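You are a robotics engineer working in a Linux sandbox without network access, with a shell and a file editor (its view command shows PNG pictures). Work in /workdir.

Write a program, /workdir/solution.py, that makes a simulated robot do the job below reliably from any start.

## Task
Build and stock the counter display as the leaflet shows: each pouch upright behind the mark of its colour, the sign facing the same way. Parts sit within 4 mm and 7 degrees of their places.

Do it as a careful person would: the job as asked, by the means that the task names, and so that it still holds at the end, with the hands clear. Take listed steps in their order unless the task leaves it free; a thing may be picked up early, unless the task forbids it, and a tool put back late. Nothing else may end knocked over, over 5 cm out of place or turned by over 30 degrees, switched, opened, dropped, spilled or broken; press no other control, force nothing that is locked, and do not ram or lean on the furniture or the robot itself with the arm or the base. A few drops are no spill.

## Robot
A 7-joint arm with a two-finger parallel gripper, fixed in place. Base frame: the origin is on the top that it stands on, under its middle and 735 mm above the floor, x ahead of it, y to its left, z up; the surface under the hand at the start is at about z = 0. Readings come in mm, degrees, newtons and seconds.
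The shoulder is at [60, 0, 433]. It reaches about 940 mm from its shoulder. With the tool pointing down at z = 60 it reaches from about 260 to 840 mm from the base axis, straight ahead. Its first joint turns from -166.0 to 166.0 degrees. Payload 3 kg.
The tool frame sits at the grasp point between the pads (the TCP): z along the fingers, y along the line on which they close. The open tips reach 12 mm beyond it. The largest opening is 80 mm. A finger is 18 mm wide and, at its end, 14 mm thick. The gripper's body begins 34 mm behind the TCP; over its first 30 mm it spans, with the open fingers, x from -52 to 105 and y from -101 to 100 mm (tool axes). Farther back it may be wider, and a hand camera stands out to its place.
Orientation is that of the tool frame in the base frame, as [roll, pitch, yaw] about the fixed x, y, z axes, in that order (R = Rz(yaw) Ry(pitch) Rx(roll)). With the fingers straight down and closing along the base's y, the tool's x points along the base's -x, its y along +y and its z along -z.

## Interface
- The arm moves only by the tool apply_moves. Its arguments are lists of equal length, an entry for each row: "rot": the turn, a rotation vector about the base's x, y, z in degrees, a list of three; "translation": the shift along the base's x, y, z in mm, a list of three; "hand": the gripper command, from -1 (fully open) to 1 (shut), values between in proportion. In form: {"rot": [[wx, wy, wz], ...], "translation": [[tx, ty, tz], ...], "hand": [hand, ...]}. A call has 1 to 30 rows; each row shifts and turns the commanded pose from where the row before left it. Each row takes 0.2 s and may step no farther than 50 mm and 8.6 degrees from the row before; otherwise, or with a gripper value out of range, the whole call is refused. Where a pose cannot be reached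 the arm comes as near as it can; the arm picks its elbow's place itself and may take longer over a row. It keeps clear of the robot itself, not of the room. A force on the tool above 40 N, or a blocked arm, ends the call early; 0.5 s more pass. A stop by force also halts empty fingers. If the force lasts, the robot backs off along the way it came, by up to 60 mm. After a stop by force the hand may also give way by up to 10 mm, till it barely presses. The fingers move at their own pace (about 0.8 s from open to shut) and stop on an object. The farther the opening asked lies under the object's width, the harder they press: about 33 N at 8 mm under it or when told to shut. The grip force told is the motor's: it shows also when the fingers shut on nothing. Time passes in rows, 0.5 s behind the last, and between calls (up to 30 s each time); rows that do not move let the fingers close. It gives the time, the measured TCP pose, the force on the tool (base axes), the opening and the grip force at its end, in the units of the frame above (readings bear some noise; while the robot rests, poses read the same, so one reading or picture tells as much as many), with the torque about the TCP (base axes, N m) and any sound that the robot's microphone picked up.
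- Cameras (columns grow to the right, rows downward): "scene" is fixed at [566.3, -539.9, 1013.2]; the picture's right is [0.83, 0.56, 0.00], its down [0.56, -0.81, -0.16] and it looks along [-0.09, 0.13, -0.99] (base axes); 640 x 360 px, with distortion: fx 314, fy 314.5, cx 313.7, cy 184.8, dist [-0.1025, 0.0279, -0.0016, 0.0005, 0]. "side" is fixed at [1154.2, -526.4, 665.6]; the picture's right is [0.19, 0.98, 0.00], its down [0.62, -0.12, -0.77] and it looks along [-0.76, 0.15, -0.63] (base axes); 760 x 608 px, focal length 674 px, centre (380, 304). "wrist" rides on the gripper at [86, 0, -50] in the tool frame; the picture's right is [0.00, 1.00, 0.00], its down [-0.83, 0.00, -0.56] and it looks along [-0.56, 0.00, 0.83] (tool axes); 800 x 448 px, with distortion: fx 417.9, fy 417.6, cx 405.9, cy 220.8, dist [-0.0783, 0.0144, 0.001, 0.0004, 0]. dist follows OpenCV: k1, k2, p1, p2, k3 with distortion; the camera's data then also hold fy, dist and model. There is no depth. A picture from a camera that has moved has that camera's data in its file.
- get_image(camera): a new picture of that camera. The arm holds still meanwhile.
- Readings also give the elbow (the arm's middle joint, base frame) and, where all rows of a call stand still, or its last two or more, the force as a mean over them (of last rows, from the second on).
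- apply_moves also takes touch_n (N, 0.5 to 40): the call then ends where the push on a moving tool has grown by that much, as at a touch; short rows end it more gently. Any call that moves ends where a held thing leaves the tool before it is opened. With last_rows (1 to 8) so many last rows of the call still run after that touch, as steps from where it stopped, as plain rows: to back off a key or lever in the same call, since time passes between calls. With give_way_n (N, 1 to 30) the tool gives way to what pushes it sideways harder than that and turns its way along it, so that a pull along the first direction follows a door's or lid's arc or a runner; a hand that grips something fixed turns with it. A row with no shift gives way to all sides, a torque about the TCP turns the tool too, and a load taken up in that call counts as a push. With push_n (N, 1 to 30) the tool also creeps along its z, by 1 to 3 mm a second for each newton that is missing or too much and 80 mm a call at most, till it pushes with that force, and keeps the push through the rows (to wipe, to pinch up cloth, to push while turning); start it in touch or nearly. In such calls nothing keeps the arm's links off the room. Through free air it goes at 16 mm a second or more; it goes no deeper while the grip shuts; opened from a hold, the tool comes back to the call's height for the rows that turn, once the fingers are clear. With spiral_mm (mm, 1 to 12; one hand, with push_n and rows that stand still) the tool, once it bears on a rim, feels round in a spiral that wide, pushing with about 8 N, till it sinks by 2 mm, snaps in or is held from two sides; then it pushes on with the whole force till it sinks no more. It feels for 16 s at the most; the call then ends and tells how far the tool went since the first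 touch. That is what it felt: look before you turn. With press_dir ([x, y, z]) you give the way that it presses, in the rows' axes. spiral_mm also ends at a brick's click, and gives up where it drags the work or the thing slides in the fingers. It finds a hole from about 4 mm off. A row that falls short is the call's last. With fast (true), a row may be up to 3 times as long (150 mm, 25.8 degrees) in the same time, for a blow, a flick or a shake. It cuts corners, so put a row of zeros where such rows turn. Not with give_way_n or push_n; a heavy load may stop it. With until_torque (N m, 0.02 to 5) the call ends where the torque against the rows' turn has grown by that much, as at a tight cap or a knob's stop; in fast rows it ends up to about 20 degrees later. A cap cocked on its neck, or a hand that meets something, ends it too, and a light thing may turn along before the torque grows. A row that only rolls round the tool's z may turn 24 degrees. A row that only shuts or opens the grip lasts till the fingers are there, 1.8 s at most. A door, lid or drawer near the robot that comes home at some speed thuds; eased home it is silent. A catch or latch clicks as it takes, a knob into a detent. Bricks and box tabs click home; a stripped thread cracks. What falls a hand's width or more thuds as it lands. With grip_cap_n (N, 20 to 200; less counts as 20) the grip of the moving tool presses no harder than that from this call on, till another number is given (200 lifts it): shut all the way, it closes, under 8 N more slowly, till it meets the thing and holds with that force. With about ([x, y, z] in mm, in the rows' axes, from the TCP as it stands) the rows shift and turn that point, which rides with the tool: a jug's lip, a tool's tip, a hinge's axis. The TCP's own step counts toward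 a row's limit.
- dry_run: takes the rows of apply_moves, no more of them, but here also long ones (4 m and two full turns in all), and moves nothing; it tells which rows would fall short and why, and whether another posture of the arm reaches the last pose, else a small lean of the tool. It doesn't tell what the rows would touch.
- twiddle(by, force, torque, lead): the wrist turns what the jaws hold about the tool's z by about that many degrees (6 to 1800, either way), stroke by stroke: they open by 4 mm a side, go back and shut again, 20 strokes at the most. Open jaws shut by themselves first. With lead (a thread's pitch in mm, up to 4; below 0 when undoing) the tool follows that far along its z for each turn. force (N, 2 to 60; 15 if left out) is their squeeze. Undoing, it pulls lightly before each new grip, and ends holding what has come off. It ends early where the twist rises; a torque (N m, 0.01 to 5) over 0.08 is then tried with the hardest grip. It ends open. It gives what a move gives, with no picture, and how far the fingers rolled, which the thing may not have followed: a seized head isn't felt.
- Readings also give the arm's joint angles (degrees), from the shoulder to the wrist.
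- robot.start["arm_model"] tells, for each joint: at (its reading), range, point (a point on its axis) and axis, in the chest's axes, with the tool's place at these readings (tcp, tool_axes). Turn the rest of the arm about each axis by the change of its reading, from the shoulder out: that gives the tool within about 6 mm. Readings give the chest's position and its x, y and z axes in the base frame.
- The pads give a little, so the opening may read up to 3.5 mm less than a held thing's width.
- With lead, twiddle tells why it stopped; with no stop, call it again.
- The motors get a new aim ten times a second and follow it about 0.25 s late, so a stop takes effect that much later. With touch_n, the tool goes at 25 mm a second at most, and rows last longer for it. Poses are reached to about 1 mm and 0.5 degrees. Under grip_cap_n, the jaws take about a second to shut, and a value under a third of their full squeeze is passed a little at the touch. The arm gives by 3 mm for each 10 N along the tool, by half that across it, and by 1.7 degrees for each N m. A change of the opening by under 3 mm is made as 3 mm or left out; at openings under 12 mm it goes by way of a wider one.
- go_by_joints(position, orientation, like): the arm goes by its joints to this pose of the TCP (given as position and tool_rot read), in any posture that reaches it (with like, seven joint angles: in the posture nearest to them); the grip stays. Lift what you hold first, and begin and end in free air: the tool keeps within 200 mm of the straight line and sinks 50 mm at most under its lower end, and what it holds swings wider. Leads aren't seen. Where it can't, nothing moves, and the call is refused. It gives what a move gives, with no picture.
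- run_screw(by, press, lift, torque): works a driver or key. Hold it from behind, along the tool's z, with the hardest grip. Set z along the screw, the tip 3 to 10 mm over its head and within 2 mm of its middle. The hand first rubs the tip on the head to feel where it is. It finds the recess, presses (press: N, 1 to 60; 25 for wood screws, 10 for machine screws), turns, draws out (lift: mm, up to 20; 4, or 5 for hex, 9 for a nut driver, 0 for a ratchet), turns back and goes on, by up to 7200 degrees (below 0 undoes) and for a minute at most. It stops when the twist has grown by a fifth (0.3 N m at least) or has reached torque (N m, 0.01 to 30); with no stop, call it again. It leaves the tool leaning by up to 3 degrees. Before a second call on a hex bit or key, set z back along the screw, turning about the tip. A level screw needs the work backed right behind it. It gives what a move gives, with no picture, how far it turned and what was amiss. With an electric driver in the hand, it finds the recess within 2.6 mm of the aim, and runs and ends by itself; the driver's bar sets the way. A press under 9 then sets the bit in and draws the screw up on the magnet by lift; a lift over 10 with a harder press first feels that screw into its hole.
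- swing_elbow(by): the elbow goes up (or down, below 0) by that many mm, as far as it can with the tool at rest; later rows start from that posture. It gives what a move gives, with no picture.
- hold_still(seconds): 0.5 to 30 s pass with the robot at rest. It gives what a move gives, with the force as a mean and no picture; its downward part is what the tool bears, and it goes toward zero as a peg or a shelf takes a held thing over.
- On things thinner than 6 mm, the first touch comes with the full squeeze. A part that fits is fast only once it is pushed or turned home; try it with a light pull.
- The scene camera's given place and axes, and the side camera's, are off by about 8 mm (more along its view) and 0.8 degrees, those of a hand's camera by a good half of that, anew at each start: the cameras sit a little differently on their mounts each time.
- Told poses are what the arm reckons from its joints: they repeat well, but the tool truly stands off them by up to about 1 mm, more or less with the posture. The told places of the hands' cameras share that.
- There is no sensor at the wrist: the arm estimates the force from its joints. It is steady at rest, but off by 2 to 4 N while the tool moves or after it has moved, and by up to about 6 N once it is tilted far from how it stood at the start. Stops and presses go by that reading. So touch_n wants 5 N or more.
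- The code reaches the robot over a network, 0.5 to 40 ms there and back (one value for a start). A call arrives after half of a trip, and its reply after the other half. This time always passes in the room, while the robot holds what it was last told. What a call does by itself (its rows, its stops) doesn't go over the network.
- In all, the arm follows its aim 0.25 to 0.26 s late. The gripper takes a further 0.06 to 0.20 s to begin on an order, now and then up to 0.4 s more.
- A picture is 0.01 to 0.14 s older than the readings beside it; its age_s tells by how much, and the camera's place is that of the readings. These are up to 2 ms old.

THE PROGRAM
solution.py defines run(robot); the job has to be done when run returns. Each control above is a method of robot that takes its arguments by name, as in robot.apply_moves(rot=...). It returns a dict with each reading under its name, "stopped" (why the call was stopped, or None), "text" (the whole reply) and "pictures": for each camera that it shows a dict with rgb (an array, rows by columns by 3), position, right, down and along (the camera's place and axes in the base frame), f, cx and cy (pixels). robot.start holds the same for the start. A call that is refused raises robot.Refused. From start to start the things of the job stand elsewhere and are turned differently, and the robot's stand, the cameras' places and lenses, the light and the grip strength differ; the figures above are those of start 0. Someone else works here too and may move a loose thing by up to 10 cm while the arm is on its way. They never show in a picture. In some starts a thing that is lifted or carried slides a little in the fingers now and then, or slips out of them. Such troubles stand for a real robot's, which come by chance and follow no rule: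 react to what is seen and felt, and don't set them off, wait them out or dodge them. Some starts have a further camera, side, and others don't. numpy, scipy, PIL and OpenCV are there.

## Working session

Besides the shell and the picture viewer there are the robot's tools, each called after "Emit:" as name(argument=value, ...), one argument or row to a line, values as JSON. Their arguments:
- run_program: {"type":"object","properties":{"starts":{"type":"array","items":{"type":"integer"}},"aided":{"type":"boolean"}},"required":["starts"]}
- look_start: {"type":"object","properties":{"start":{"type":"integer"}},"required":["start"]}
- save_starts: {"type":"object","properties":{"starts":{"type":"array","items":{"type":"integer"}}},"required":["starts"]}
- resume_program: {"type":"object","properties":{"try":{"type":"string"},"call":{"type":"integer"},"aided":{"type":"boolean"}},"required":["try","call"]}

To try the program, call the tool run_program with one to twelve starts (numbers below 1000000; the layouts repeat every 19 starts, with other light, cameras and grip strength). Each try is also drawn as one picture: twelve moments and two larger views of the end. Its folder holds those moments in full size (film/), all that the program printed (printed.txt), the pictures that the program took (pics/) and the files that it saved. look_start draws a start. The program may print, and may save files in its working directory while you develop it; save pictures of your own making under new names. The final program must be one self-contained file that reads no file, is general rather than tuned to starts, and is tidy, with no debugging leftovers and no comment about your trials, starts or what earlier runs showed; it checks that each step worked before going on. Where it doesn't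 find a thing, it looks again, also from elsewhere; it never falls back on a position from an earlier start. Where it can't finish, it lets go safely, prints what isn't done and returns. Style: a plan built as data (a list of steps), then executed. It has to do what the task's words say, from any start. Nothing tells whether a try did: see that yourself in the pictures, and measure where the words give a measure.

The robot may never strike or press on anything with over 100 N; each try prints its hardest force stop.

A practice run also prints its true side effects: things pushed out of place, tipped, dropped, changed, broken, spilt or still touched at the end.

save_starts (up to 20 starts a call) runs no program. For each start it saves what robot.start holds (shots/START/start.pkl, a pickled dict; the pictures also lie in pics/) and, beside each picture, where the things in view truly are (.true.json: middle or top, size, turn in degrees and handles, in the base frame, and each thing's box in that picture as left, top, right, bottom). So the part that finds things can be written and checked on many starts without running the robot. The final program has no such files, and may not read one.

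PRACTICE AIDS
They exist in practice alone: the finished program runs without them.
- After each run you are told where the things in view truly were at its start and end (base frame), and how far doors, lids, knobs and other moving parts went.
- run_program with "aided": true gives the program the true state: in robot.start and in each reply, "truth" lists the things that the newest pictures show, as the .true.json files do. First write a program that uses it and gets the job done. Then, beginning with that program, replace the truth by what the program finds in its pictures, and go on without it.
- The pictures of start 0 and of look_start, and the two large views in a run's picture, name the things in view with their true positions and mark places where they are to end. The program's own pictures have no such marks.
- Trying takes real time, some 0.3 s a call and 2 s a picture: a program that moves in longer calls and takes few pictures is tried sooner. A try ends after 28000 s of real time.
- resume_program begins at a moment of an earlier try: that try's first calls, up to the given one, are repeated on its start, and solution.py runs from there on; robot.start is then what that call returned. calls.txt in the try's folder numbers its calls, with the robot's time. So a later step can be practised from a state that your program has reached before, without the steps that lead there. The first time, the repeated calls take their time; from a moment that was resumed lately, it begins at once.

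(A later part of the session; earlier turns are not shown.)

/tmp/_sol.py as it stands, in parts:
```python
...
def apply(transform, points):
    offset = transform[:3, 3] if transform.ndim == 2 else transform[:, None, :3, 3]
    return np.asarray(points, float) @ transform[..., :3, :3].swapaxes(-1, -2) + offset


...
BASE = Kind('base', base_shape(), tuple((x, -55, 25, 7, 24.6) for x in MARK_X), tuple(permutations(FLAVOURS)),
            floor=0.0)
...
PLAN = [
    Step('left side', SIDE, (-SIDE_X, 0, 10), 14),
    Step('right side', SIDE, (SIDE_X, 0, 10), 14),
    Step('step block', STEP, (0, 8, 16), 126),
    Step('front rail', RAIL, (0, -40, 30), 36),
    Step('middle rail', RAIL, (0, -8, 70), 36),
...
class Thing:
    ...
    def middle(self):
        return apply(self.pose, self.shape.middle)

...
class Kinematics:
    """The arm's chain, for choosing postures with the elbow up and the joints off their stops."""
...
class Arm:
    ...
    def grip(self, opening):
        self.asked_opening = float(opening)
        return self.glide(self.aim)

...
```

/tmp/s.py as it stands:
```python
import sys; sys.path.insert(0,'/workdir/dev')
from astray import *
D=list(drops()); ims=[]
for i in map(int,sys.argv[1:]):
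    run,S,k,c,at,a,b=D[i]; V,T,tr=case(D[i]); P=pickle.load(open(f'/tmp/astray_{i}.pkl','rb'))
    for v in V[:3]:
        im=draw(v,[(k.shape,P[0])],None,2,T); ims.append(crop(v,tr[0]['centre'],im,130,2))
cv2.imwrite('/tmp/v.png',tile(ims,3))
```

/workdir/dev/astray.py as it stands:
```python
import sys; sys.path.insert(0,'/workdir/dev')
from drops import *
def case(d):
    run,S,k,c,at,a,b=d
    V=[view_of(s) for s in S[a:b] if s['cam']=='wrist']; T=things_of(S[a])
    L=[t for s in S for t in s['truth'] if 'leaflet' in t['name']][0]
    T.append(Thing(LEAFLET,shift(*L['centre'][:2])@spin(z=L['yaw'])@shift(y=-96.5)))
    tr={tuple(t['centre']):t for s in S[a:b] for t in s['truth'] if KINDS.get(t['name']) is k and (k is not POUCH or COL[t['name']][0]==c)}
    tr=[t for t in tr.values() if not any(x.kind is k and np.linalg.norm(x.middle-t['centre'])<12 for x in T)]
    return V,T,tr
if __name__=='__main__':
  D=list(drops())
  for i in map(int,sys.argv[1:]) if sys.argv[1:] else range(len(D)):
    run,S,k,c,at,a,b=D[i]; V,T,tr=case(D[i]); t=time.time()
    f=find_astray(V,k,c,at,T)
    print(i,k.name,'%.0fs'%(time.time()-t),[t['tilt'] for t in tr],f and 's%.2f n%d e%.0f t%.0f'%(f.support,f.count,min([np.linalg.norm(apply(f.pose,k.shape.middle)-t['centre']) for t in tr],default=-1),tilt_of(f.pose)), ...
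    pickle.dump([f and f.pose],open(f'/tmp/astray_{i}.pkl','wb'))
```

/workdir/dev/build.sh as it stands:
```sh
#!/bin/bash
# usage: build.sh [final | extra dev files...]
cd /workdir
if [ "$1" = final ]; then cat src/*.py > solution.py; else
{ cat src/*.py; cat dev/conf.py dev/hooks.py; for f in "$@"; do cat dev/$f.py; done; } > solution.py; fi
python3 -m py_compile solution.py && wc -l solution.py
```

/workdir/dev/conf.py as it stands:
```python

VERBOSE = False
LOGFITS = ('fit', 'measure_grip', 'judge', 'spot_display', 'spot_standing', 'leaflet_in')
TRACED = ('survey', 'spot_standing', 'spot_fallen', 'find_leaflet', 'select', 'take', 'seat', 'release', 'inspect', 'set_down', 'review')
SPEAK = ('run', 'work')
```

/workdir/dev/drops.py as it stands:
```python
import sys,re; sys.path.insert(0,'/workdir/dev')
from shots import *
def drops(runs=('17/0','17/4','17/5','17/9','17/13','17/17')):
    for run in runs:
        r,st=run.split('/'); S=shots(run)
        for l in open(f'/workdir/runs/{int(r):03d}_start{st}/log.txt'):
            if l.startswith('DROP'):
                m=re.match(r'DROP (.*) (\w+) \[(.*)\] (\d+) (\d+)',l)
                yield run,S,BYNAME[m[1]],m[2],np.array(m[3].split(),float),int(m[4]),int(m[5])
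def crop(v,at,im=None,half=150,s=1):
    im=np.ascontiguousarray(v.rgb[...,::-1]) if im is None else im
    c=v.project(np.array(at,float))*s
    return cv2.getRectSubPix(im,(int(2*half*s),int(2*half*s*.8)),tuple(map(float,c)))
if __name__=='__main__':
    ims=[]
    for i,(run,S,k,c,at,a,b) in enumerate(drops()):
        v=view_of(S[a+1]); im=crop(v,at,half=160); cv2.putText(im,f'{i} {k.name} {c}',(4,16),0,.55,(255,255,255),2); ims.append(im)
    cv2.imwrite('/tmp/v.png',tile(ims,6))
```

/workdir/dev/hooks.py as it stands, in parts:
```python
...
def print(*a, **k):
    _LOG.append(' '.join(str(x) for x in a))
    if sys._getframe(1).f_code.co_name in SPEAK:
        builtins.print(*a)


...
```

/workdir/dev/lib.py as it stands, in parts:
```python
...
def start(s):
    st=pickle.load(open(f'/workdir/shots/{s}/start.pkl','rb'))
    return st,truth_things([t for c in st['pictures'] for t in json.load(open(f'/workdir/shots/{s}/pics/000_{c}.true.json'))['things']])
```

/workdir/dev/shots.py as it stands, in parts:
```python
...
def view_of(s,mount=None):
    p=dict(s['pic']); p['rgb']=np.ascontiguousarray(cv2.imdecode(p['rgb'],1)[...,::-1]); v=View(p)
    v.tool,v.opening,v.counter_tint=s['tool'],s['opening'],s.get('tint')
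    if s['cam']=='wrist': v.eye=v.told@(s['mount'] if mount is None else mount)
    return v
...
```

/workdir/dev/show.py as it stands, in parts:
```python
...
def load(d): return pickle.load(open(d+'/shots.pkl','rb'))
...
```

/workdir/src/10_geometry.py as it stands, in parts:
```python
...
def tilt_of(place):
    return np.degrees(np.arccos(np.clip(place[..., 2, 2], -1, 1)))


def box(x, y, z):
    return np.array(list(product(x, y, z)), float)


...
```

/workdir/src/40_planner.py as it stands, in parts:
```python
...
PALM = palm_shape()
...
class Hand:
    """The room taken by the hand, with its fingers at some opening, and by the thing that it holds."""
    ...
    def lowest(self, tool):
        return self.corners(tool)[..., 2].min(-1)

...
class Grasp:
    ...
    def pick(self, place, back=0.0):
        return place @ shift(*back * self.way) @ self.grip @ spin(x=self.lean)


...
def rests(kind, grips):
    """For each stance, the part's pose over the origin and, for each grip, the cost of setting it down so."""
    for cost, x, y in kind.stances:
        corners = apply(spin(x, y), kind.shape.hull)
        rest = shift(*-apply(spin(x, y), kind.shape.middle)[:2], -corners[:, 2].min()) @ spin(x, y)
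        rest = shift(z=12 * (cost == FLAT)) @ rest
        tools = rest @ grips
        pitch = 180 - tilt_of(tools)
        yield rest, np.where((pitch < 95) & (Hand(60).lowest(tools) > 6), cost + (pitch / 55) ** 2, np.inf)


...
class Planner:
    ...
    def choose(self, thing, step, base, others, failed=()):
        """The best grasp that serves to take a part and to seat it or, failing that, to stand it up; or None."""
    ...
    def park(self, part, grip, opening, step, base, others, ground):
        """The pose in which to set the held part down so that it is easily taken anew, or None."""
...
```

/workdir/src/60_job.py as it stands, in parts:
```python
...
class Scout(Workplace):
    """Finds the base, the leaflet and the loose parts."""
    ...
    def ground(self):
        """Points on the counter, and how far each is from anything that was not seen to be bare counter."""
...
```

Emit:
run_program(
  starts=[0,5],
  aided=true,
)

```text
start 0: the program ran to its end; ended at 300 s after 127 calls; force stops 0; side effects: none; picture: runs/018_start0/film.png
truly, at the start (base frame, mm): display base middle [481.0, -293.0, 12.0], turned 82.0 degrees; display side middle [153.0, -216.0, 90.0], turned 4.0 degrees; display side middle [242.0, -211.0, 90.0], turned 4.0 degrees; blue step block middle [730.0, -412.0, 37.0], turned -3.0 degrees; pink rail middle [216.0, -426.0, 24.0], turned 4.0 degrees; pink rail middle [214.0, -386.0, 24.0], turned 4.0 degrees; pink rail middle [211.0, -346.0, 24.0], turned 4.0 degrees; yellow sign board middle [209.0, -306.0, 40.0], turned 4.0 degrees; chilli pouch middle [653.0, -344.0, 52.0], turned -3.0 degrees; lime pouch middle [733.0, -349.0, 52.0], turned -3.0 degrees; cheese pouch middle [813.0,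 -353.0, 52.0], turned -3.0 degrees; cheese pouch middle [657.0, -265.0, 52.0], turned -3.0 degrees; chilli pouch middle [737.0, -269.0, 52.0], turned -3.0 degrees; lime pouch middle [817.0, -273.0, 52.0], turned -3.0 degrees; display parts tray middle [208.0, -301.0, 13.0], turned 4.0 degrees
truly, at the end (base frame, mm): display base middle [481.0, -293.0, 12.0], turned 82.0 degrees; display side middle [153.0, -216.0, 90.0], turned 4.0 degrees; display side middle [242.0, -211.0, 90.0], turned 4.0 degrees; blue step block middle [661.0, -460.0, 25.0], turned 175.0 degrees; pink rail middle [216.0, -426.0, 24.0], turned 4.0 degrees; pink rail middle [214.0, -386.0, 24.0], turned 4.0 degrees; pink rail middle [211.0, -346.0, 24.0], turned 4.0 degrees; yellow sign board middle [209.0, -306.0, 40.0], turned 4.0 degrees; chilli pouch middle [716.0, -332.0, 50.0], turned -133.0 degrees; lime pouch middle [770.0, -335.0, 58.0], turned -3.0 degrees; cheese pouch middle [815.0, -357.0, 53.0], turned -3.0 degrees; cheese pouch middle [685.0, -267.0, 52.0], turned -3.0 degrees; chilli pouch middle [754.0, -270.0, 52.0], turned -5.0 degrees; lime pouch middle [817.0, -273.0, 52.0], turned -3.0 degrees; pouch tray middle [735.0, -304.0, 13.0], turned -3.0 degrees
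Setback: injected step block
    moved v20 call 82 blue step block [661.0, -460.0, 25.0] yaw 175.0 tilt 77 from [730.0, -412.0, 37.0] yaw -3.0
    moved v20 call 82 chilli pouch [716.0, -332.0, 50.0] yaw -133.0 tilt 34 from [653.0, -344.0, 52.0] yaw -3.0
^^^^^^^^^^^^^^^^
                                               (0, 5, -5), (0.5, 1.5, 3, 5, 8, 12)).T
                                               ^^^^^^^^^^^^^^^^^^^^^^^^^^^^^^^^^^^^
TypeError: box() takes 3 positional arguments but 6 were given

   base [ 482.1 -292.1] 81.4 marks ('green', 'yellow', 'red')
END calls 127 pics 35 time 299.9 cpu 130

start 5: the program ran to its end; ended at 494 s after 246 calls; force stops 0; side effects: none; picture: runs/018_start5/film.png
truly, at the start (base frame, mm): display base middle [542.0, 20.0, 12.0], turned -46.0 degrees; display side middle [685.0, -317.0, 90.0], turned 129.0 degrees; display side middle [627.0, -247.0, 90.0], turned 129.0 degrees; blue step block middle [358.0, 319.0, 37.0], turned -27.0 degrees; pink rail middle [817.0, -143.0, 24.0], turned 129.0 degrees; pink rail middle [786.0, -168.0, 24.0], turned 129.0 degrees; pink rail middle [755.0, -193.0, 24.0], turned 129.0 degrees; yellow sign board middle [725.0, -219.0, 40.0], turned 129.0 degrees; chilli pouch middle [417.0, 234.0, 52.0], turned 151.0 degrees; lime pouch middle [347.0, 273.0, 52.0], turned 151.0 degrees; cheese pouch middle [276.0, 311.0, 52.0], turned 151.0 degrees; cheese pouch middle [378.0, 164.0, 52.0], turned 151.0 degrees; chilli pouch middle [308.0, 202.0, 52.0], turned 151.0 degrees; lime pouch middle [238.0, 241.0, 52.0], turned 151.0 degrees; pouch tray middle [325.0, 233.0, 13.0], turned 151.0 degrees
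truly, at the end (base frame, mm): display base middle [542.0, 20.0, 12.0], turned -46.0 degrees; display side middle [685.0, -317.0, 90.0], turned 129.0 degrees; display side middle [627.0, -247.0, 90.0], turned 129.0 degrees; blue step block middle [548.0, 25.0, 47.0], turned -46.0 degrees; pink rail middle [817.0, -143.0, 24.0], turned 129.0 degrees; pink rail middle [786.0, -168.0, 24.0], turned 129.0 degrees; pink rail middle [755.0, -193.0, 24.0], turned 129.0 degrees; yellow sign board middle [725.0, -219.0, 40.0], turned 129.0 degrees; chilli pouch middle [417.0, 234.0, 52.0], turned 151.0 degrees; lime pouch middle [347.0, 273.0, 52.0], turned 151.0 degrees; cheese pouch middle [276.0, 311.0, 52.0], turned 151.0 degrees; cheese pouch middle [345.0, 45.0, 17.0], turned -103.0 degrees; chilli pouch middle [308.0, 202.0, 52.0], turned 151.0 degrees; lime pouch middle [238.0, 241.0, 52.0], turned 151.0 degrees; pouch tray middle [325.0, 233.0, 13.0], turned 151.0 degrees
Setback: injected step block
    moved v20 call 81 blue step block [496.0, 106.0, 55.0] yaw -33.0 tilt 0 from [358.0, 319.0, 37.0] yaw -27.0
Setback: injected back middle pouch
    moved v47 call 209 cheese pouch [345.0, 45.0, 17.0] yaw -103.0 tilt 87 from [378.0, 164.0, 52.0] yaw 151.0
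^^^^^^^^^^^^^^^^
                                               (0, 5, -5), (0.5, 1.5, 3, 5, 8, 12)).T
                                               ^^^^^^^^^^^^^^^^^^^^^^^^^^^^^^^^^^^^
TypeError: box() takes 3 positional arguments but 6 were given

   base [542.4  20.2] -45.7 marks ('green', 'yellow', 'red')
END calls 246 pics 59 time 494.1 cpu 144
```

```bash
cd /workdir; python3 - <<'E'
import sys; sys.path.insert(0,'/workdir/dev'); from ed import *
sub('10_geometry.py','''def box(x, y, z):
    return np.array(list(product(x, y, z)), float)''','''def box(*axes):
    return np.array(list(product(*axes)), float)''')
E
cat > dev/plan.py <<'E'
import sys; sys.path.insert(0,'/workdir/dev')
from astray import *
D=list(drops())
for i in map(int,sys.argv[1:]):
    run,S,k,c,at,a,b=D[i]; V,T,tr=case(D[i]); P=pickle.load(open(f'/tmp/astray_{i}.pkl','rb'))[0]
    st,_=start(int(run.split('/')[1])); PL=Planner(Kinematics(st)); B=[t for t in T if t.kind is BASE][0]
    step=[s for s in PLAN if s.kind is k][0]; th=Thing(k,P,(c,)*3,astray=True); t=time.time()
    g=PL.choose(th,step,B.pose,T); t1=time.time()-t
    line=f'{i} {k.name} at {th.middle.round()} tilt {tilt_of(P):.0f} {t1:.0f}s '
    if g is None: print(line,'NONE',flush=True); continue
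    line+=f"{'final' if g.seat is not None else 'pinch'} c={g.cost:.1f} w={g.width:.0f} grip={g.grip[:3,3].round()} pitch={180-tilt_of(g.pick(P)):.0f} spare={g.spare}"
    if g.seat is None:
        j=Scout.__new__(Scout); j.views=[view_of(s,S[a]['mount']) for s in S[:14] if s['cam']=='wrist']+V; j.things=T; j.base=B; t=time.time()
        pl=PL.park(th,g.grip,g.ajar,step,B.pose,T,j.ground())
        line+=' park %.0fs '%(time.time()-t)
        if pl is None: line+='NONE'
        else:
            q=PL.choose(replace(th,pose=pl),step,B.pose,T)
            line+=f"{pl[:3,3].round()} up={pl[2,:3].round(1)} pitch={180-tilt_of(pl@g.grip):.0f} next={q and (round(q.cost,1),q.seat is not None)}"
    print(line,flush=True)
E
(python3 dev/plan.py $(seq 0 16) > /tmp/a1.txt 2>&1 &  python3 dev/plan.py $(seq 17 33) > /tmp/a2.txt 2>&1; wait); cat /tmp/a1.txt /tmp/a2.txt
```

```text
0 side at [ 473. -282.   27.] tilt 90 4s pinch c=5.1 w=22 grip=[-10.  42. 151.] pitch=6 spare=2.5 park 4s [ -38. -422.    0.] up=[0. 0. 1.] pitch=84 next=(np.float64(0.3), True)
1 rail at [ 427. -336.   49.] tilt 0 2s final c=0.0 w=6 grip=[ 0.  0. 24.] pitch=0 spare=0.0
2 pouch at [ 472. -363.   41.] tilt 93 1s pinch c=3.1 w=55 grip=[ 0.  0. 54.] pitch=17 spare=13.0 park 6s [ -38. -362.    0.] up=[0. 0. 1.] pitch=76 next=(np.float64(1.7), True)
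3 pouch at [ 600. -241.   19.] tilt 90 10s  NONE
4 sign at [ 355. -235.   24.] tilt 90 3s pinch c=5.7 w=68 grip=[37.  3. 34.] pitch=21 spare=9.0 park 3s [ -68. -285.  110.] up=[1. 0. 0.] pitch=58 next=(np.float64(2.9), True)
5 step block at [ 515. -462.   31.] tilt 0 1s final c=1.3 w=6 grip=[ 0. 16. 62.] pitch=0 spare=0.0
6 step block at [258. 357.  25.] tilt 78 2s pinch c=5.7 w=48 grip=[ 35. -10.  24.] pitch=23 spare=13.0 park 27s [243. 259.  90.] up=[1. 0. 0.] pitch=70 next=(np.float64(6.2), True)
7 sign at [520. 381.  20.] tilt 97 3s pinch c=6.5 w=68 grip=[ 0.  4. 34.] pitch=8 spare=9.0 park 11s [270. 209. 110.] up=[1. 0. 0.] pitch=90 next=(np.float64(2.4), True)
8 pouch at [357. 402.  35.] tilt 76 1s pinch c=2.2 w=55 grip=[-0. -4. 45.] pitch=8 spare=9.0 park 5s [273. 249.   1.] up=[ 0.  -0.1  1. ] pitch=60 next=(np.float64(3.8), True)
9 pouch at [345. 324.  70.] tilt 2 0s final c=1.7 w=1 grip=[ 0.  0. 93.] pitch=2 spare=0.0
10 side at [478. 278. 108.] tilt 0 0s final c=0.3 w=6 grip=[  0.  42. 146.] pitch=0 spare=0.0
11 rail at [608. -50.  42.] tilt 1 0s final c=0.0 w=6 grip=[ 0.  0. 24.] pitch=1 spare=0.0
12 rail at [545.  -1.  31.] tilt 91 1s pinch c=5.9 w=36 grip=[-2.  7. 18.] pitch=14 spare=6.0 park 6s [374. -34. 110.] up=[-1.  0.  0.] pitch=74 next=(np.float64(1.7), True)
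13 pouch at [652.  69.  10.] tilt 88 1s pinch c=3.3 w=55 grip=[-0. -8. 58.] pitch=28 spare=4.0 park 5s [418. -83.   1.] up=[ 0.  -0.1  1. ] pitch=52 next=(np.float64(2.0), True)
14 pouch at [412. -15.  11.] tilt 92 1s pinch c=3.2 w=55 grip=[-0. -4. 54.] pitch=1 spare=9.0 park 13s [ 433. -117.   22.] up=[ 0. -1.  0.] pitch=2 next=(np.float64(2.4), False)
15 side at [777.  34.   9.] tilt 91 1s  NONE
16 pouch at [284. 250.  40.] tilt 89 8s pinch c=7.8 w=55 grip=[ 1. -6. 54.] pitch=14 spare=2.5 park 6s [386.   4.   1.] up=[ 0.  -0.1  1. ] pitch=84 next=(np.float64(2.4), True)
17 step block at [ 534. -534.   19.] tilt 90 3s pinch c=5.4 w=62 grip=[ 0. 16. 31.] pitch=16 spare=13.0 park 5s [ -48. -432.   90.] up=[-1.  0.  0.] pitch=74 next=(np.float64(3.3), True)
18 sign at [ 303. -313.   56.] tilt 9 2s final c=0.2 w=6 grip=[ 0.  0. 51.] pitch=2 spare=0.0
19 pouch at [ 621. -315.   33.] tilt 70 5s  NONE
20 pouch at [ 497. -317.   70.] tilt 5 0s final c=1.7 w=1 grip=[ 0.  0. 93.] pitch=5 spare=0.0
21 side at [ 230. -243.   25.] tilt 92 4s pinch c=17.6 w=22 grip=[ 10.  42. 151.] pitch=27 spare=4.0 park 12s [ 363. -519.   15.] up=[1. 0. 0.] pitch=26 next=(np.float64(3.3), False)
22 rail at [ 372. -314.   35.] tilt 89 3s pinch c=5.6 w=36 grip=[ 1. -4. 18.] pitch=17 spare=9.0 park 4s [ -59. -456.  110.] up=[1. 0. 0.] pitch=70 next=(np.float64(3.1), True)
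23 step block at [ 569. -395.   55.] tilt 1 0s final c=1.3 w=6 grip=[ 0. 16. 62.] pitch=1 spare=0.0
24 sign at [ 337. -338.   58.] tilt 0 1s final c=0.9 w=6 grip=[ 0.  0. 50.] pitch=0 spare=0.0
25 pouch at [ 620. -510.   14.] tilt 100 1s pinch c=14.3 w=55 grip=[ 0.  0. 25.] pitch=3 spare=13.0 park 10s [ -57. -542.   22.] up=[ 0. -1.  0.] pitch=10 next=(np.float64(2.4), False)
26 pouch at [ 445. -324.   69.] tilt 2 0s final c=1.7 w=1 grip=[ 0.  0. 93.] pitch=2 spare=0.0
27 side at [ 469. -213.   15.] tilt 98 1s pinch c=16.9 w=22 grip=[ -9.  42. 147.] pitch=10 spare=4.0 park 12s [ 328. -480.   15.] up=[-1.  0.  0.] pitch=18 next=(np.float64(3.3), False)
28 rail at [ 303. -434.   29.] tilt 90 1s pinch c=5.2 w=36 grip=[ 2. -7. 18.] pitch=6 spare=6.0 park 6s [ -64. -483.  110.] up=[1. 0. 0.] pitch=70 next=(np.float64(1.7), True)
29 rail at [ 402. -406.   42.] tilt 0 0s final c=0.0 w=6 grip=[ 0.  0. 24.] pitch=0 spare=0.0
30 rail at [ 357. -450.   27.] tilt 90 8s pinch c=7.1 w=36 grip=[-37. -10.  18.] pitch=12 spare=2.5 park 12s [ 215. -413.  110.] up=[-1.  0.  0.] pitch=78 next=(np.float64(3.0), True)
31 pouch at [ 279. -195.   14.] tilt 96 1s pinch c=3.7 w=55 grip=[-0. -7. 54.] pitch=6 spare=6.0 park 5s [503. 112.   1.] up=[ 0.  -0.1  1. ] pitch=84 next=(np.float64(1.8), True)
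32 pouch at [ 459. -306.   10.] tilt 88 5s  NONE
33 side at [ 234. -476.   25.] tilt 91 4s pinch c=6.1 w=22 grip=[  5.  41. 145.] pitch=10 spare=6.0 park 4s [ 500. -284.    0.] up=[0. 0. 1.] pitch=92 next=(np.float64(1.1), True)
```

```bash
cd /workdir; sed -i 's/for v in V\[:3\]:/for v in V[:2]:/; s/tile(ims,3)/tile(ims,4)/; s/im,130,2/im,100,2/' /tmp/s.py; python3 /tmp/s.py 3 15 19 32
```

```text
(no output)
```

View /tmp/v.png

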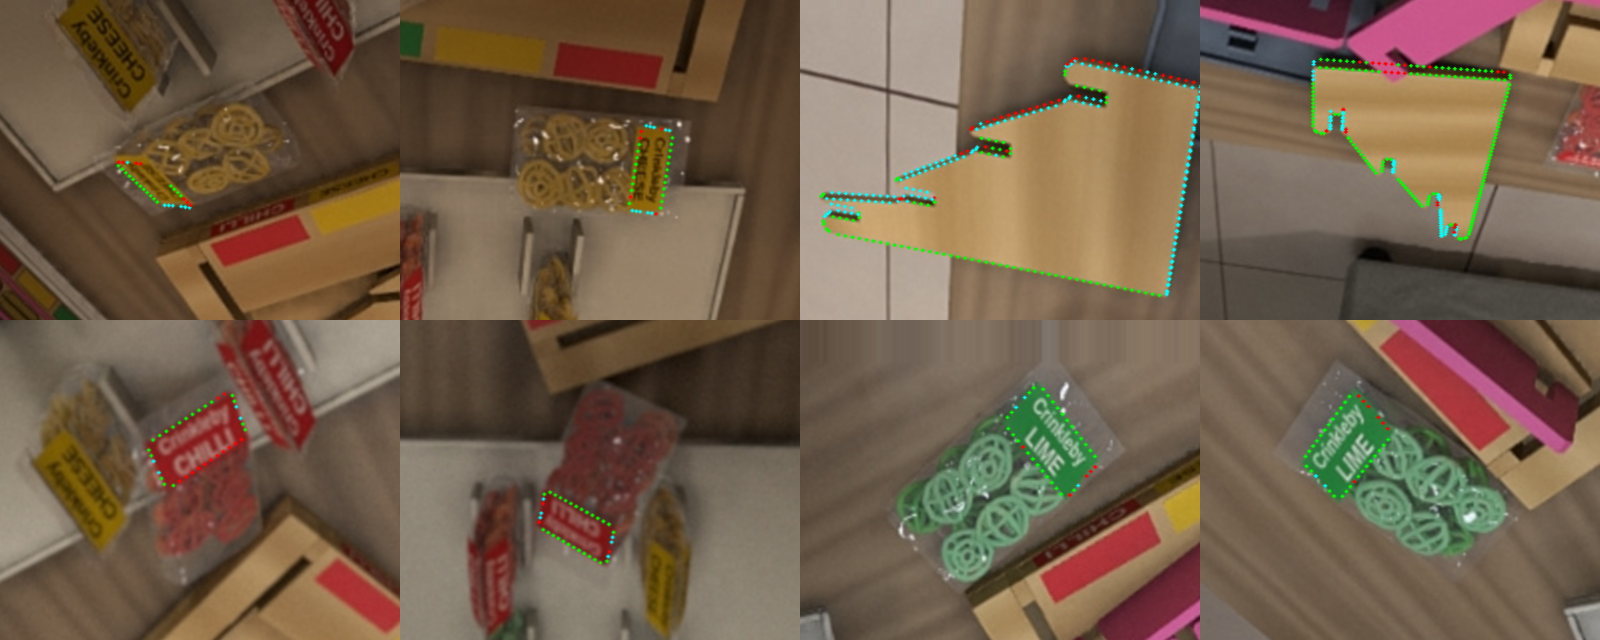

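```bash
cd /workdir; python3 - <<'E'
import sys; sys.path.insert(0,'/workdir/dev'); from ed import *
sub('40_planner.py','''        pitch = 180 - tilt_of(tools)
        yield rest, np.where((pitch < 95) & (Hand(60).lowest(tools) > 6), cost + (pitch / 55) ** 2, np.inf)''','''        pitch, low = 180 - tilt_of(tools), apply(tools, PALM.hull)[..., 2].min(1)
        yield rest, np.where((pitch < 95) & (low > 7) & (Hand(60).lowest(tools) > 4),
                             cost + (pitch / 55) ** 2 + np.maximum(0, 25 - low) / 8, np.inf)''')
E
cat > dev/i1.py <<'E'
SUBSET, DROPS, SHARE, SEED = [2, 6, 7, 9], [2, 6, 7, 9], (0.45, 0.9), 0
E
dev/build.sh i1 inject
```

```text
2081 solution.py
```

Emit:
run_program(
  starts=[5,13],
  aided=true,
)

```text
start 5: the program ran to its end; ended at 2433 s after 922 calls; force stops 0; side effects: none; picture: runs/019_start5/film.png
truly, at the start (base frame, mm): display base middle [542.0, 20.0, 12.0], turned -46.0 degrees; display side middle [685.0, -317.0, 90.0], turned 129.0 degrees; display side middle [627.0, -247.0, 90.0], turned 129.0 degrees; blue step block middle [358.0, 319.0, 37.0], turned -27.0 degrees; pink rail middle [817.0, -143.0, 24.0], turned 129.0 degrees; pink rail middle [786.0, -168.0, 24.0], turned 129.0 degrees; pink rail middle [755.0, -193.0, 24.0], turned 129.0 degrees; yellow sign board middle [725.0, -219.0, 40.0], turned 129.0 degrees; chilli pouch middle [417.0, 234.0, 52.0], turned 151.0 degrees; lime pouch middle [347.0, 273.0, 52.0], turned 151.0 degrees; cheese pouch middle [276.0, 311.0, 52.0], turned 151.0 degrees; cheese pouch middle [378.0, 164.0, 52.0], turned 151.0 degrees; chilli pouch middle [308.0, 202.0, 52.0], turned 151.0 degrees; lime pouch middle [238.0, 241.0,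 52.0], turned 151.0 degrees; pouch tray middle [325.0, 233.0, 13.0], turned 151.0 degrees
truly, at the end (base frame, mm): display base middle [542.0, 20.0, 12.0], turned -46.0 degrees; display side middle [685.0, -317.0, 90.0], turned 129.0 degrees; display side middle [627.0, -247.0, 90.0], turned 129.0 degrees; blue step block middle [547.0, 26.0, 47.0], turned -46.0 degrees; pink rail middle [817.0, -143.0, 24.0], turned 129.0 degrees; pink rail middle [786.0, -168.0, 24.0], turned 129.0 degrees; pink rail middle [755.0, -193.0, 24.0], turned 129.0 degrees; yellow sign board middle [726.0, -221.0, 40.0], turned 130.0 degrees; chilli pouch middle [415.0, 230.0, 53.0], turned 151.0 degrees; lime pouch middle [504.0, 70.0, 110.0], turned 135.0 degrees; cheese pouch middle [548.0, 26.0, 110.0], turned -46.0 degrees; cheese pouch middle [604.0, -117.0, 21.0], turned -47.0 degrees; chilli pouch middle [308.0, 202.0, 52.0], turned 151.0 degrees; lime pouch middle [426.0, 259.0, 48.0], turned 151.0 degrees; display parts tray middle [721.0, -222.0, 13.0], turned 129.0 degrees
Setback: injected step block
    moved v20 call 81 blue step block [517.0, 74.0, 55.0] yaw -46.0 tilt 0 from [358.0, 319.0, 37.0] yaw -27.0
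Setback: injected back middle pouch
    moved v47 call 210 cheese pouch [604.0, -117.0, 21.0] yaw -47.0 tilt 90 from [378.0, 164.0, 52.0] yaw 151.0
Setback: injected back left pouch
Setback: no pouch can be taken
Setback: no pouch can be taken
Setback: no pouch can be taken
Setback: no pouch can be taken
Setback: no pouch can be taken
Setback: no pouch can be taken
Setback: no pouch can be taken
Not done: front middle pouch
   base [542.3  20. ] -45.9 marks ('green', 'yellow', 'red')
END calls 922 pics 261 time 2433.3 cpu 1019

start 13: the program ran to its end; ended at 1474 s after 679 calls; force stops 0; side effects: cd step on the floor; picture: runs/019_start13/film.png
truly, at the start (base frame, mm): display base middle [440.0, -364.0, 12.0], turned -28.0 degrees; display side middle [90.0, -272.0, 90.0], turned 2.0 degrees; display side middle [180.0, -269.0, 90.0], turned 2.0 degrees; blue step block middle [744.0, -456.0, 37.0], turned -2.0 degrees; pink rail middle [146.0, -483.0, 24.0], turned 2.0 degrees; pink rail middle [145.0, -443.0, 24.0], turned 2.0 degrees; pink rail middle [144.0, -403.0, 24.0], turned 2.0 degrees; yellow sign board middle [143.0, -363.0, 40.0], turned 2.0 degrees; chilli pouch middle [666.0, -390.0, 52.0], turned -2.0 degrees; lime pouch middle [746.0, -393.0, 52.0], turned -2.0 degrees; cheese pouch middle [826.0, -395.0, 52.0], turned -2.0 degrees; cheese pouch middle [669.0, -310.0, 52.0], turned -2.0 degrees; chilli pouch middle [749.0, -313.0, 52.0], turned -2.0 degrees; lime pouch middle [829.0, -315.0, 52.0], turned -2.0 degrees; counter display leaflet middle [540.0, -34.0, 133.0], turned -10.0 degrees
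truly, at the end (base frame, mm): display base middle [440.0, -364.0, 12.0], turned -28.0 degrees; display side middle [90.0, -272.0, 90.0], turned 2.0 degrees; display side middle [180.0, -269.0, 90.0], turned 2.0 degrees; blue step block middle [474.0, -935.0, -716.0], turned 19.0 degrees; pink rail middle [146.0, -483.0, 24.0], turned 2.0 degrees; pink rail middle [145.0, -443.0, 24.0], turned 2.0 degrees; pink rail middle [144.0, -403.0, 24.0], turned 2.0 degrees; yellow sign board middle [143.0, -363.0, 40.0], turned 2.0 degrees; chilli pouch middle [667.0, -391.0, 52.0], turned -2.0 degrees; lime pouch middle [746.0, -393.0, 52.0], turned -2.0 degrees; cheese pouch middle [826.0, -395.0, 52.0], turned -2.0 degrees; cheese pouch middle [669.0, -310.0, 52.0], turned -2.0 degrees; chilli pouch middle [749.0, -313.0, 52.0], turned -2.0 degrees; lime pouch middle [829.0, -315.0, 52.0], turned -2.0 degrees; pouch tray middle [748.0, -348.0, 13.0], turned -2.0 degrees
Setback: injected step block
    moved v20 call 88 blue step block [474.0, -935.0, -716.0] yaw 19.0 tilt 90 from [744.0, -456.0, 37.0] yaw -2.0
Setback: no step block is to be found
Setback: no step block is to be found
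Setback: no step block is to be found
Setback: no step block is to be found
Setback: no step block is to be found
Setback: no step block is to be found
Not done: step block, back middle pouch, back left pouch, front middle pouch
   base [ 440.3 -361.3] -27.8 marks ('green', 'yellow', 'red')
END calls 679 pics 230 time 1473.8 cpu 457
```

```bash
cd /workdir; grep -v "fit spot_st\|lead \|fit fit \['\(base\|step\)" runs/019_start5/log.txt | cut -c1-220 | sed -n '30,150p'
```

```text
[109] t=241.2 spot_standing
    missing {'step block blue': 1} cpu 7.5 []
[118] t=265.3 spot_standing
    missing {'step block blue': 1} cpu 2.6 []
[118] t=265.3 spot_fallen
    missing {} cpu 10.9 [('step block', [517.0, 75.0, 56.0], 0)]
[118] t=265.3 find_leaflet
    fit leaflet_in [] v[20, 21, 22, 23, 24, 25, 26, 27, 28, 29, 30, 31] d=[-15.95   2.31   0.77   1.39   0.9   -2.64] s=0.62 n=1180 ends=0.44
    leaflet [([391.0, -223.0], 130)] cpu 5.2
    missing {} cpu 50.0 [('step block', [517.0, 75.0, 56.0], 0)]
[118] t=265.3 select step block
    grasp [ 0.  16.  61.5] z [-0.  0. -1.] x [ 1. -0. -0.] lean 0 cost 1.3 at [517.52  75.1   24.7 ] seat [ 0.  8. 16.] width 5.5 cpu 0.4
[118] t=265.3 take step block
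    held blue step block v36 off [-0.3  -0.05 -1.1 ] tilt 0 o=5.7
    fit measure_grip ['step block'] v[36] d=[-0.   -0.61  0.11  0.06 -0.35 -0.13] s=0.85 n=63 ends=0.00
[145] t=324.8 seat step block
    held blue step block v37 off [ 0.28 -0.41 -1.07] tilt 0 o=5.7
    fit measure_grip ['step block'] v[37] d=[-0.   -0.77 -0.02 -0.   -0.36 -0.11] s=0.80 n=63 ends=0.00
    held blue step block v38 off [-0.12 -1.25 -0.72] tilt 0 o=5.7
    fit measure_grip ['step block'] v[38] d=[-0.   -0.53  0.08  0.04 -0.35 -0.12] s=0.80 n=65 ends=0.00
    held blue step block v39 off [-0.34 -0.78 -1.52] tilt 0 o=5.7
    fit measure_grip ['step block'] v[39] d=[-0.   -0.79  0.07  0.05 -0.36 -0.18] s=0.85 n=65 ends=0.00
  [165] apply_moves t=359.1 p=[559.2, 37.1, 78.9] F=[-0.6, 0.2, 1.8] o=5.7 j=[5, 35, -1, 132, 0, 12, -130] stop=stopped in row 3: the force on the tool changed by as much a []
    held blue step block v40 off [ 0.05 -0.53 -1.24] tilt 0 o=5.7
    fit measure_grip ['step block'] v[40] d=[-0.   -0.59  0.2   0.09 -0.41 -0.06] s=0.80 n=63 ends=0.00
[167] t=360.1 release
[169] t=362.5 inspect
    fit judge ['step block'] v[41, 42] d=[-0.46  0.63  0.28  0.06 -0.04  0.12] s=1.00 n=454 ends=0.98
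[179] t=377.8 select back middle pouch
    grasp [ 0.  0. 93.] z [ 0.  0. -1.] x [-1.  0. -0.] lean 0 cost 1.7 at [379.93 164.79   6.95] seat [ 0.   8.3 64. ] width 1.1 cpu 1.1
[179] t=377.8 take back middle pouch
    fit fit ['pouch'] v[43, 44] d=[ 0.22  0.77  0.34 -0.06 -0.04 -0.18] s=0.69 n=69 ends=0.91
    fit fit ['pouch'] v[45] d=[-0.06 -0.22  0.03 -0.1  -0.11 -0.18] s=0.61 n=72 ends=0.68
    held cheese pouch v46 off [ 0.51 -0.24 -0.2 ] tilt 0 o=1.3
    fit measure_grip ['pouch'] v[46] d=[ 0.11 -0.39  0.02  0.03 -0.01  0.08] s=0.56 n=34 ends=0.60
Setback: injected back middle pouch
[207] t=423.8 survey
EVENT     moved v47 call 210 cheese pouch [604.0, -117.0, 21.0] yaw -47.0 tilt 90 from [378.0, 164.0, 52.0] yaw 151.0
    fit spot_display ['base'] v[47] d=[-0.2  -0.13  0.    0.05  0.11 -1.78] s=0.99 n=330 ends=0.99
    fit spot_display ['base'] v[47] d=[-1.06 -3.07 -0.25  0.74  0.15  8.63] s=0.36 n=249 ends=0.33
    fit spot_display ['base'] v[47] d=[10.67  1.05  3.86 -0.17 -0.16 -1.99] s=0.23 n=230 ends=0.14
    fit spot_display ['base'] v[47] d=[-8.41  5.5  -4.09 -0.37  0.44 -1.91] s=0.35 n=300 ends=0.38
    fit spot_display ['base'] v[47] d=[-0.2  -0.14 -0.23 -0.02 -0.08  0.02] s=1.00 n=345 ends=0.99
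[229] t=460.3 spot_standing
    missing {'pouch yellow': 2, 'pouch green': 2, 'pouch red': 2} cpu 18.6 []
[238] t=495.9 spot_standing
    missing {'pouch yellow': 1} cpu 8.3 []
[247] t=521.1 spot_standing
    missing {'pouch yellow': 1} cpu 6.8 []
[247] t=521.1 spot_fallen
    missing {} cpu 9.1 [('pouch', [522.0, -6.0, 12.0], 80)]
[247] t=521.1 find_leaflet
    fit leaflet_in [] v[47, 48, 49, 50, 51, 52, 53, 54, 55, 56, 57, 58] d=[-16.2    2.35   0.44   1.36   0.76  -2.81] s=0.61 n=1184 ends=0.39
    leaflet [([391.0, -223.0], 130)] cpu 4.8
    missing {} cpu 52.9 [('pouch', [522.0, -6.0, 12.0], 80)]
[247] t=521.1 select back middle pouch
    grasp [ 0.  0. 93.] z [-0.  0. -1.] x [ 1. -0. -0.] lean 0 cost 1.7 at [276.85 311.13   7.04] seat [ 0.   8.3 64. ] width 1.1 cpu 12.3
[247] t=521.1 take back middle pouch
    fit fit ['pouch'] v[59, 60] d=[-0.19 -0.11 -0.08 -0.02  0.01 -0.63] s=0.80 n=69 ends=0.91
    fit fit ['pouch'] v[61] d=[ 0.11 -0.03 -0.01 -0.16  0.07  0.39] s=0.68 n=72 ends=0.64
    held cheese pouch v62 off [-0.34 -0.36  0.1 ] tilt 0 o=1.3
    fit measure_grip ['pouch'] v[62] d=[ 0.37  0.3  -0.02 -0.03 -0.02  0.16] s=0.61 n=36 ends=0.85
[268] t=586.6 seat back middle pouch
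    held cheese pouch v63 off [-0.2   0.61  0.38] tilt 0 o=1.3
    fit measure_grip ['pouch'] v[63] d=[ 0.66 -0.36  0.41 -0.21  0.01 -0.38] s=0.79 n=34 ends=0.70
    held cheese pouch v64 off [-0.07 -0.32  0.61] tilt 0 o=1.3
    fit measure_grip ['pouch'] v[64] d=[ 0.86 -0.51  0.26 -0.15  0.03 -0.28] s=0.71 n=34 ends=0.60
  [280] apply_moves t=614.3 p=[548.3, 25.0, 157.2] F=[0.4, 1.3, 1.0] o=1.3 j=[5, 21, -1, 138, 4, 20, -134] stop=stopped in row 19: the force on the tool changed by as much  []
    held cheese pouch v65 off [-1.32 -0.38 -0.05] tilt 1 o=1.3
    fit measure_grip ['pouch'] v[65] d=[ 0.37 -0.55  0.09 -0.09 -0.01 -0.08] s=0.78 n=36 ends=0.80
[282] t=615.4 release
[284] t=617.8 inspect
    fit judge ['pouch'] v[66, 67] d=[ 0.1   0.98  0.49  0.34 -0.31 -0.12] s=0.66 n=65 ends=0.89
[294] t=630.2 select back left pouch
    grasp [ 0.    0.   94.92] z [ 0.26  0.   -0.97] x [-0.97  0.   -0.26] lean 0 cost 3.5 at [239.3  240.91   6.17] seat [-59.1   8.3  64. ] width 1.1 cpu 1.2
[294] t=630.2 take back left pouch
    fit fit ['pouch'] v[68, 69] d=[-0.43 -0.31  0.57  0.    0.11  0.13] s=0.77 n=82 ends=0.57
    fit fit ['pouch'] v[70] d=[-0.03  0.55 -0.02  0.01 -0.01 -0.31] s=0.64 n=72 ends=0.85
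    held lime pouch v71 off [ 1.57 -0.12 -0.18] tilt 0 o=1.3
    fit measure_grip ['pouch'] v[71] d=[-0.01 -0.46 -0.04  0.03 -0.01  0.07] s=0.46 n=46 ends=0.70
Setback: injected back left pouch
[323] t=676.1 survey
EVENT     moved v72 call 326 chilli pouch [415.0, 230.0, 53.0] yaw 151.0 tilt 6 from [417.0, 234.0, 52.0] yaw 151.0
EVENT     moved v72 call 326 lime pouch [426.0, 259.0, 48.0] yaw 151.0 tilt 156 from [347.0, 273.0, 52.0] yaw 151.0
    fit spot_display ['base'] v[72] d=[-0.12  0.17  0.08  0.05  0.13 -1.74] s=0.99 n=303 ends=0.99
    fit spot_display ['base'] v[72] d=[ 0.33 -7.76  1.74  1.06 -0.22  8.44] s=0.35 n=249 ends=0.34
    fit spot_display ['base'] v[72] d=[ 3.76  0.51 -0.2   0.06  0.12 -1.68] s=0.25 n=236 ends=0.14
    fit spot_display ['base'] v[72] d=[  6.05 -10.71 -24.14   0.07  -0.3    2.13] s=0.44 n=294 ends=0.20
    fit spot_display ['base'] v[72] d=[-0.13  0.16  0.04  0.04 -0.13  0.04] s=0.99 n=322 ends=0.99
[345] t=713.0 spot_standing
    missing {'pouch yellow': 1, 'pouch green': 2, 'pouch red': 2} cpu 18.0 []
[354] t=748.0 spot_standing
    missing {'pouch yellow': 1, 'pouch green': 1, 'pouch red': 1} cpu 5.0 []
[363] t=769.7 spot_standing
    missing {'pouch yellow': 1, 'pouch green': 1, 'pouch red': 1} cpu 5.6 []
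[363] t=769.7 spot_fallen
    missing {'pouch green': 1} cpu 23.8 [('pouch', [517.0, 0.0, 15.0], 85), ('pouch', [561.0, -44.0, 14.0], 84)]
[372] t=814.7 spot_standing
    missing {'pouch green': 1} cpu 4.9 [('pouch', [517.0, 0.0, 15.0], 85), ('pouch', [561.0, -44.0, 14.0], 84)]
[372] t=814.7 spot_fallen
    missing {'pouch green': 1} cpu 6.9 [('pouch', [517.0, 0.0, 15.0], 85), ('pouch', [561.0, -44.0, 14.0], 84)]
[382] t=843.9 spot_standing
    missing {'pouch green': 1} cpu 6.2 [('pouch', [517.0, 0.0, 15.0], 85), ('pouch', [561.0, -44.0, 14.0], 84)]
[382] t=843.9 spot_fallen
    missing {} cpu 10.1 [('pouch', [517.0, 0.0, 15.0], 85), ('pouch', [561.0, -44.0, 14.0], 84), ('pouch', [445.0, 41.0, 29.0], 87)]
[382] t=843.9 find_leaflet
    fit leaflet_in [] v[72, 73, 74, 75, 76, 77, 78, 79, 80, 81, 82, 83, 84, 85, 86, 88, 89, 90] d=[ 0.96  7.21  1.13  0.52 -0.14  3.12] s=0.61 n=1633 ends=0.39
    leaflet [([396.0, -226.0], 129)] cpu 6.5
    missing {} cpu 95.4 [('pouch', [517.0, 0.0, 15.0], 85), ('pouch', [561.0, -44.0, 14.0], 84), ('pouch', [445.0, 41.0, 29.0], 87)]
[382] t=843.9 review
    fit judge ['pouch'] v[91, 92, 93] d=[-0.2   1.14  0.38 -1.28 -0.22 -0.  ] s=0.63 n=107 ends=0.54
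[393] t=883.6 select back left pouch
    grasp [ 0.  0. 93.] z [-0.  0. -1.] x [ 1. -0. -0.] lean 0 cost 1.7 at [347.98 273.35   6.69] seat [-59.1   8.3  64. ] width 1.1 cpu 6.2
[393] t=883.6 take back left pouch
    fit fit ['pouch'] v[94, 95] d=[ 0.03  0.24 -0.08 -0.03 -0.05  0.39] s=0.91 n=69 ends=0.81
    fit fit ['pouch'] v[96] d=[ 0.12  0.36 -0.11 -0.07  0.05  0.  ] s=0.59 n=71 ends=0.48
    held lime pouch v97 off [0.39 0.14 0.2 ] tilt 0 o=1.3
    fit measure_grip ['pouch'] v[97] d=[ 0.18  0.27 -0.04 -0.08 -0.03  0.11] s=0.62 n=34 ends=0.62
[414] t=922.7 seat back left pouch
    held lime pouch v98 off [0.04 0.47 0.36] tilt 0 o=1.3
    fit measure_grip ['pouch'] v[98] d=[ 0.15  0.32 -0.24 -0.01  0.02  0.04] s=0.67 n=36 ends=0.62
```

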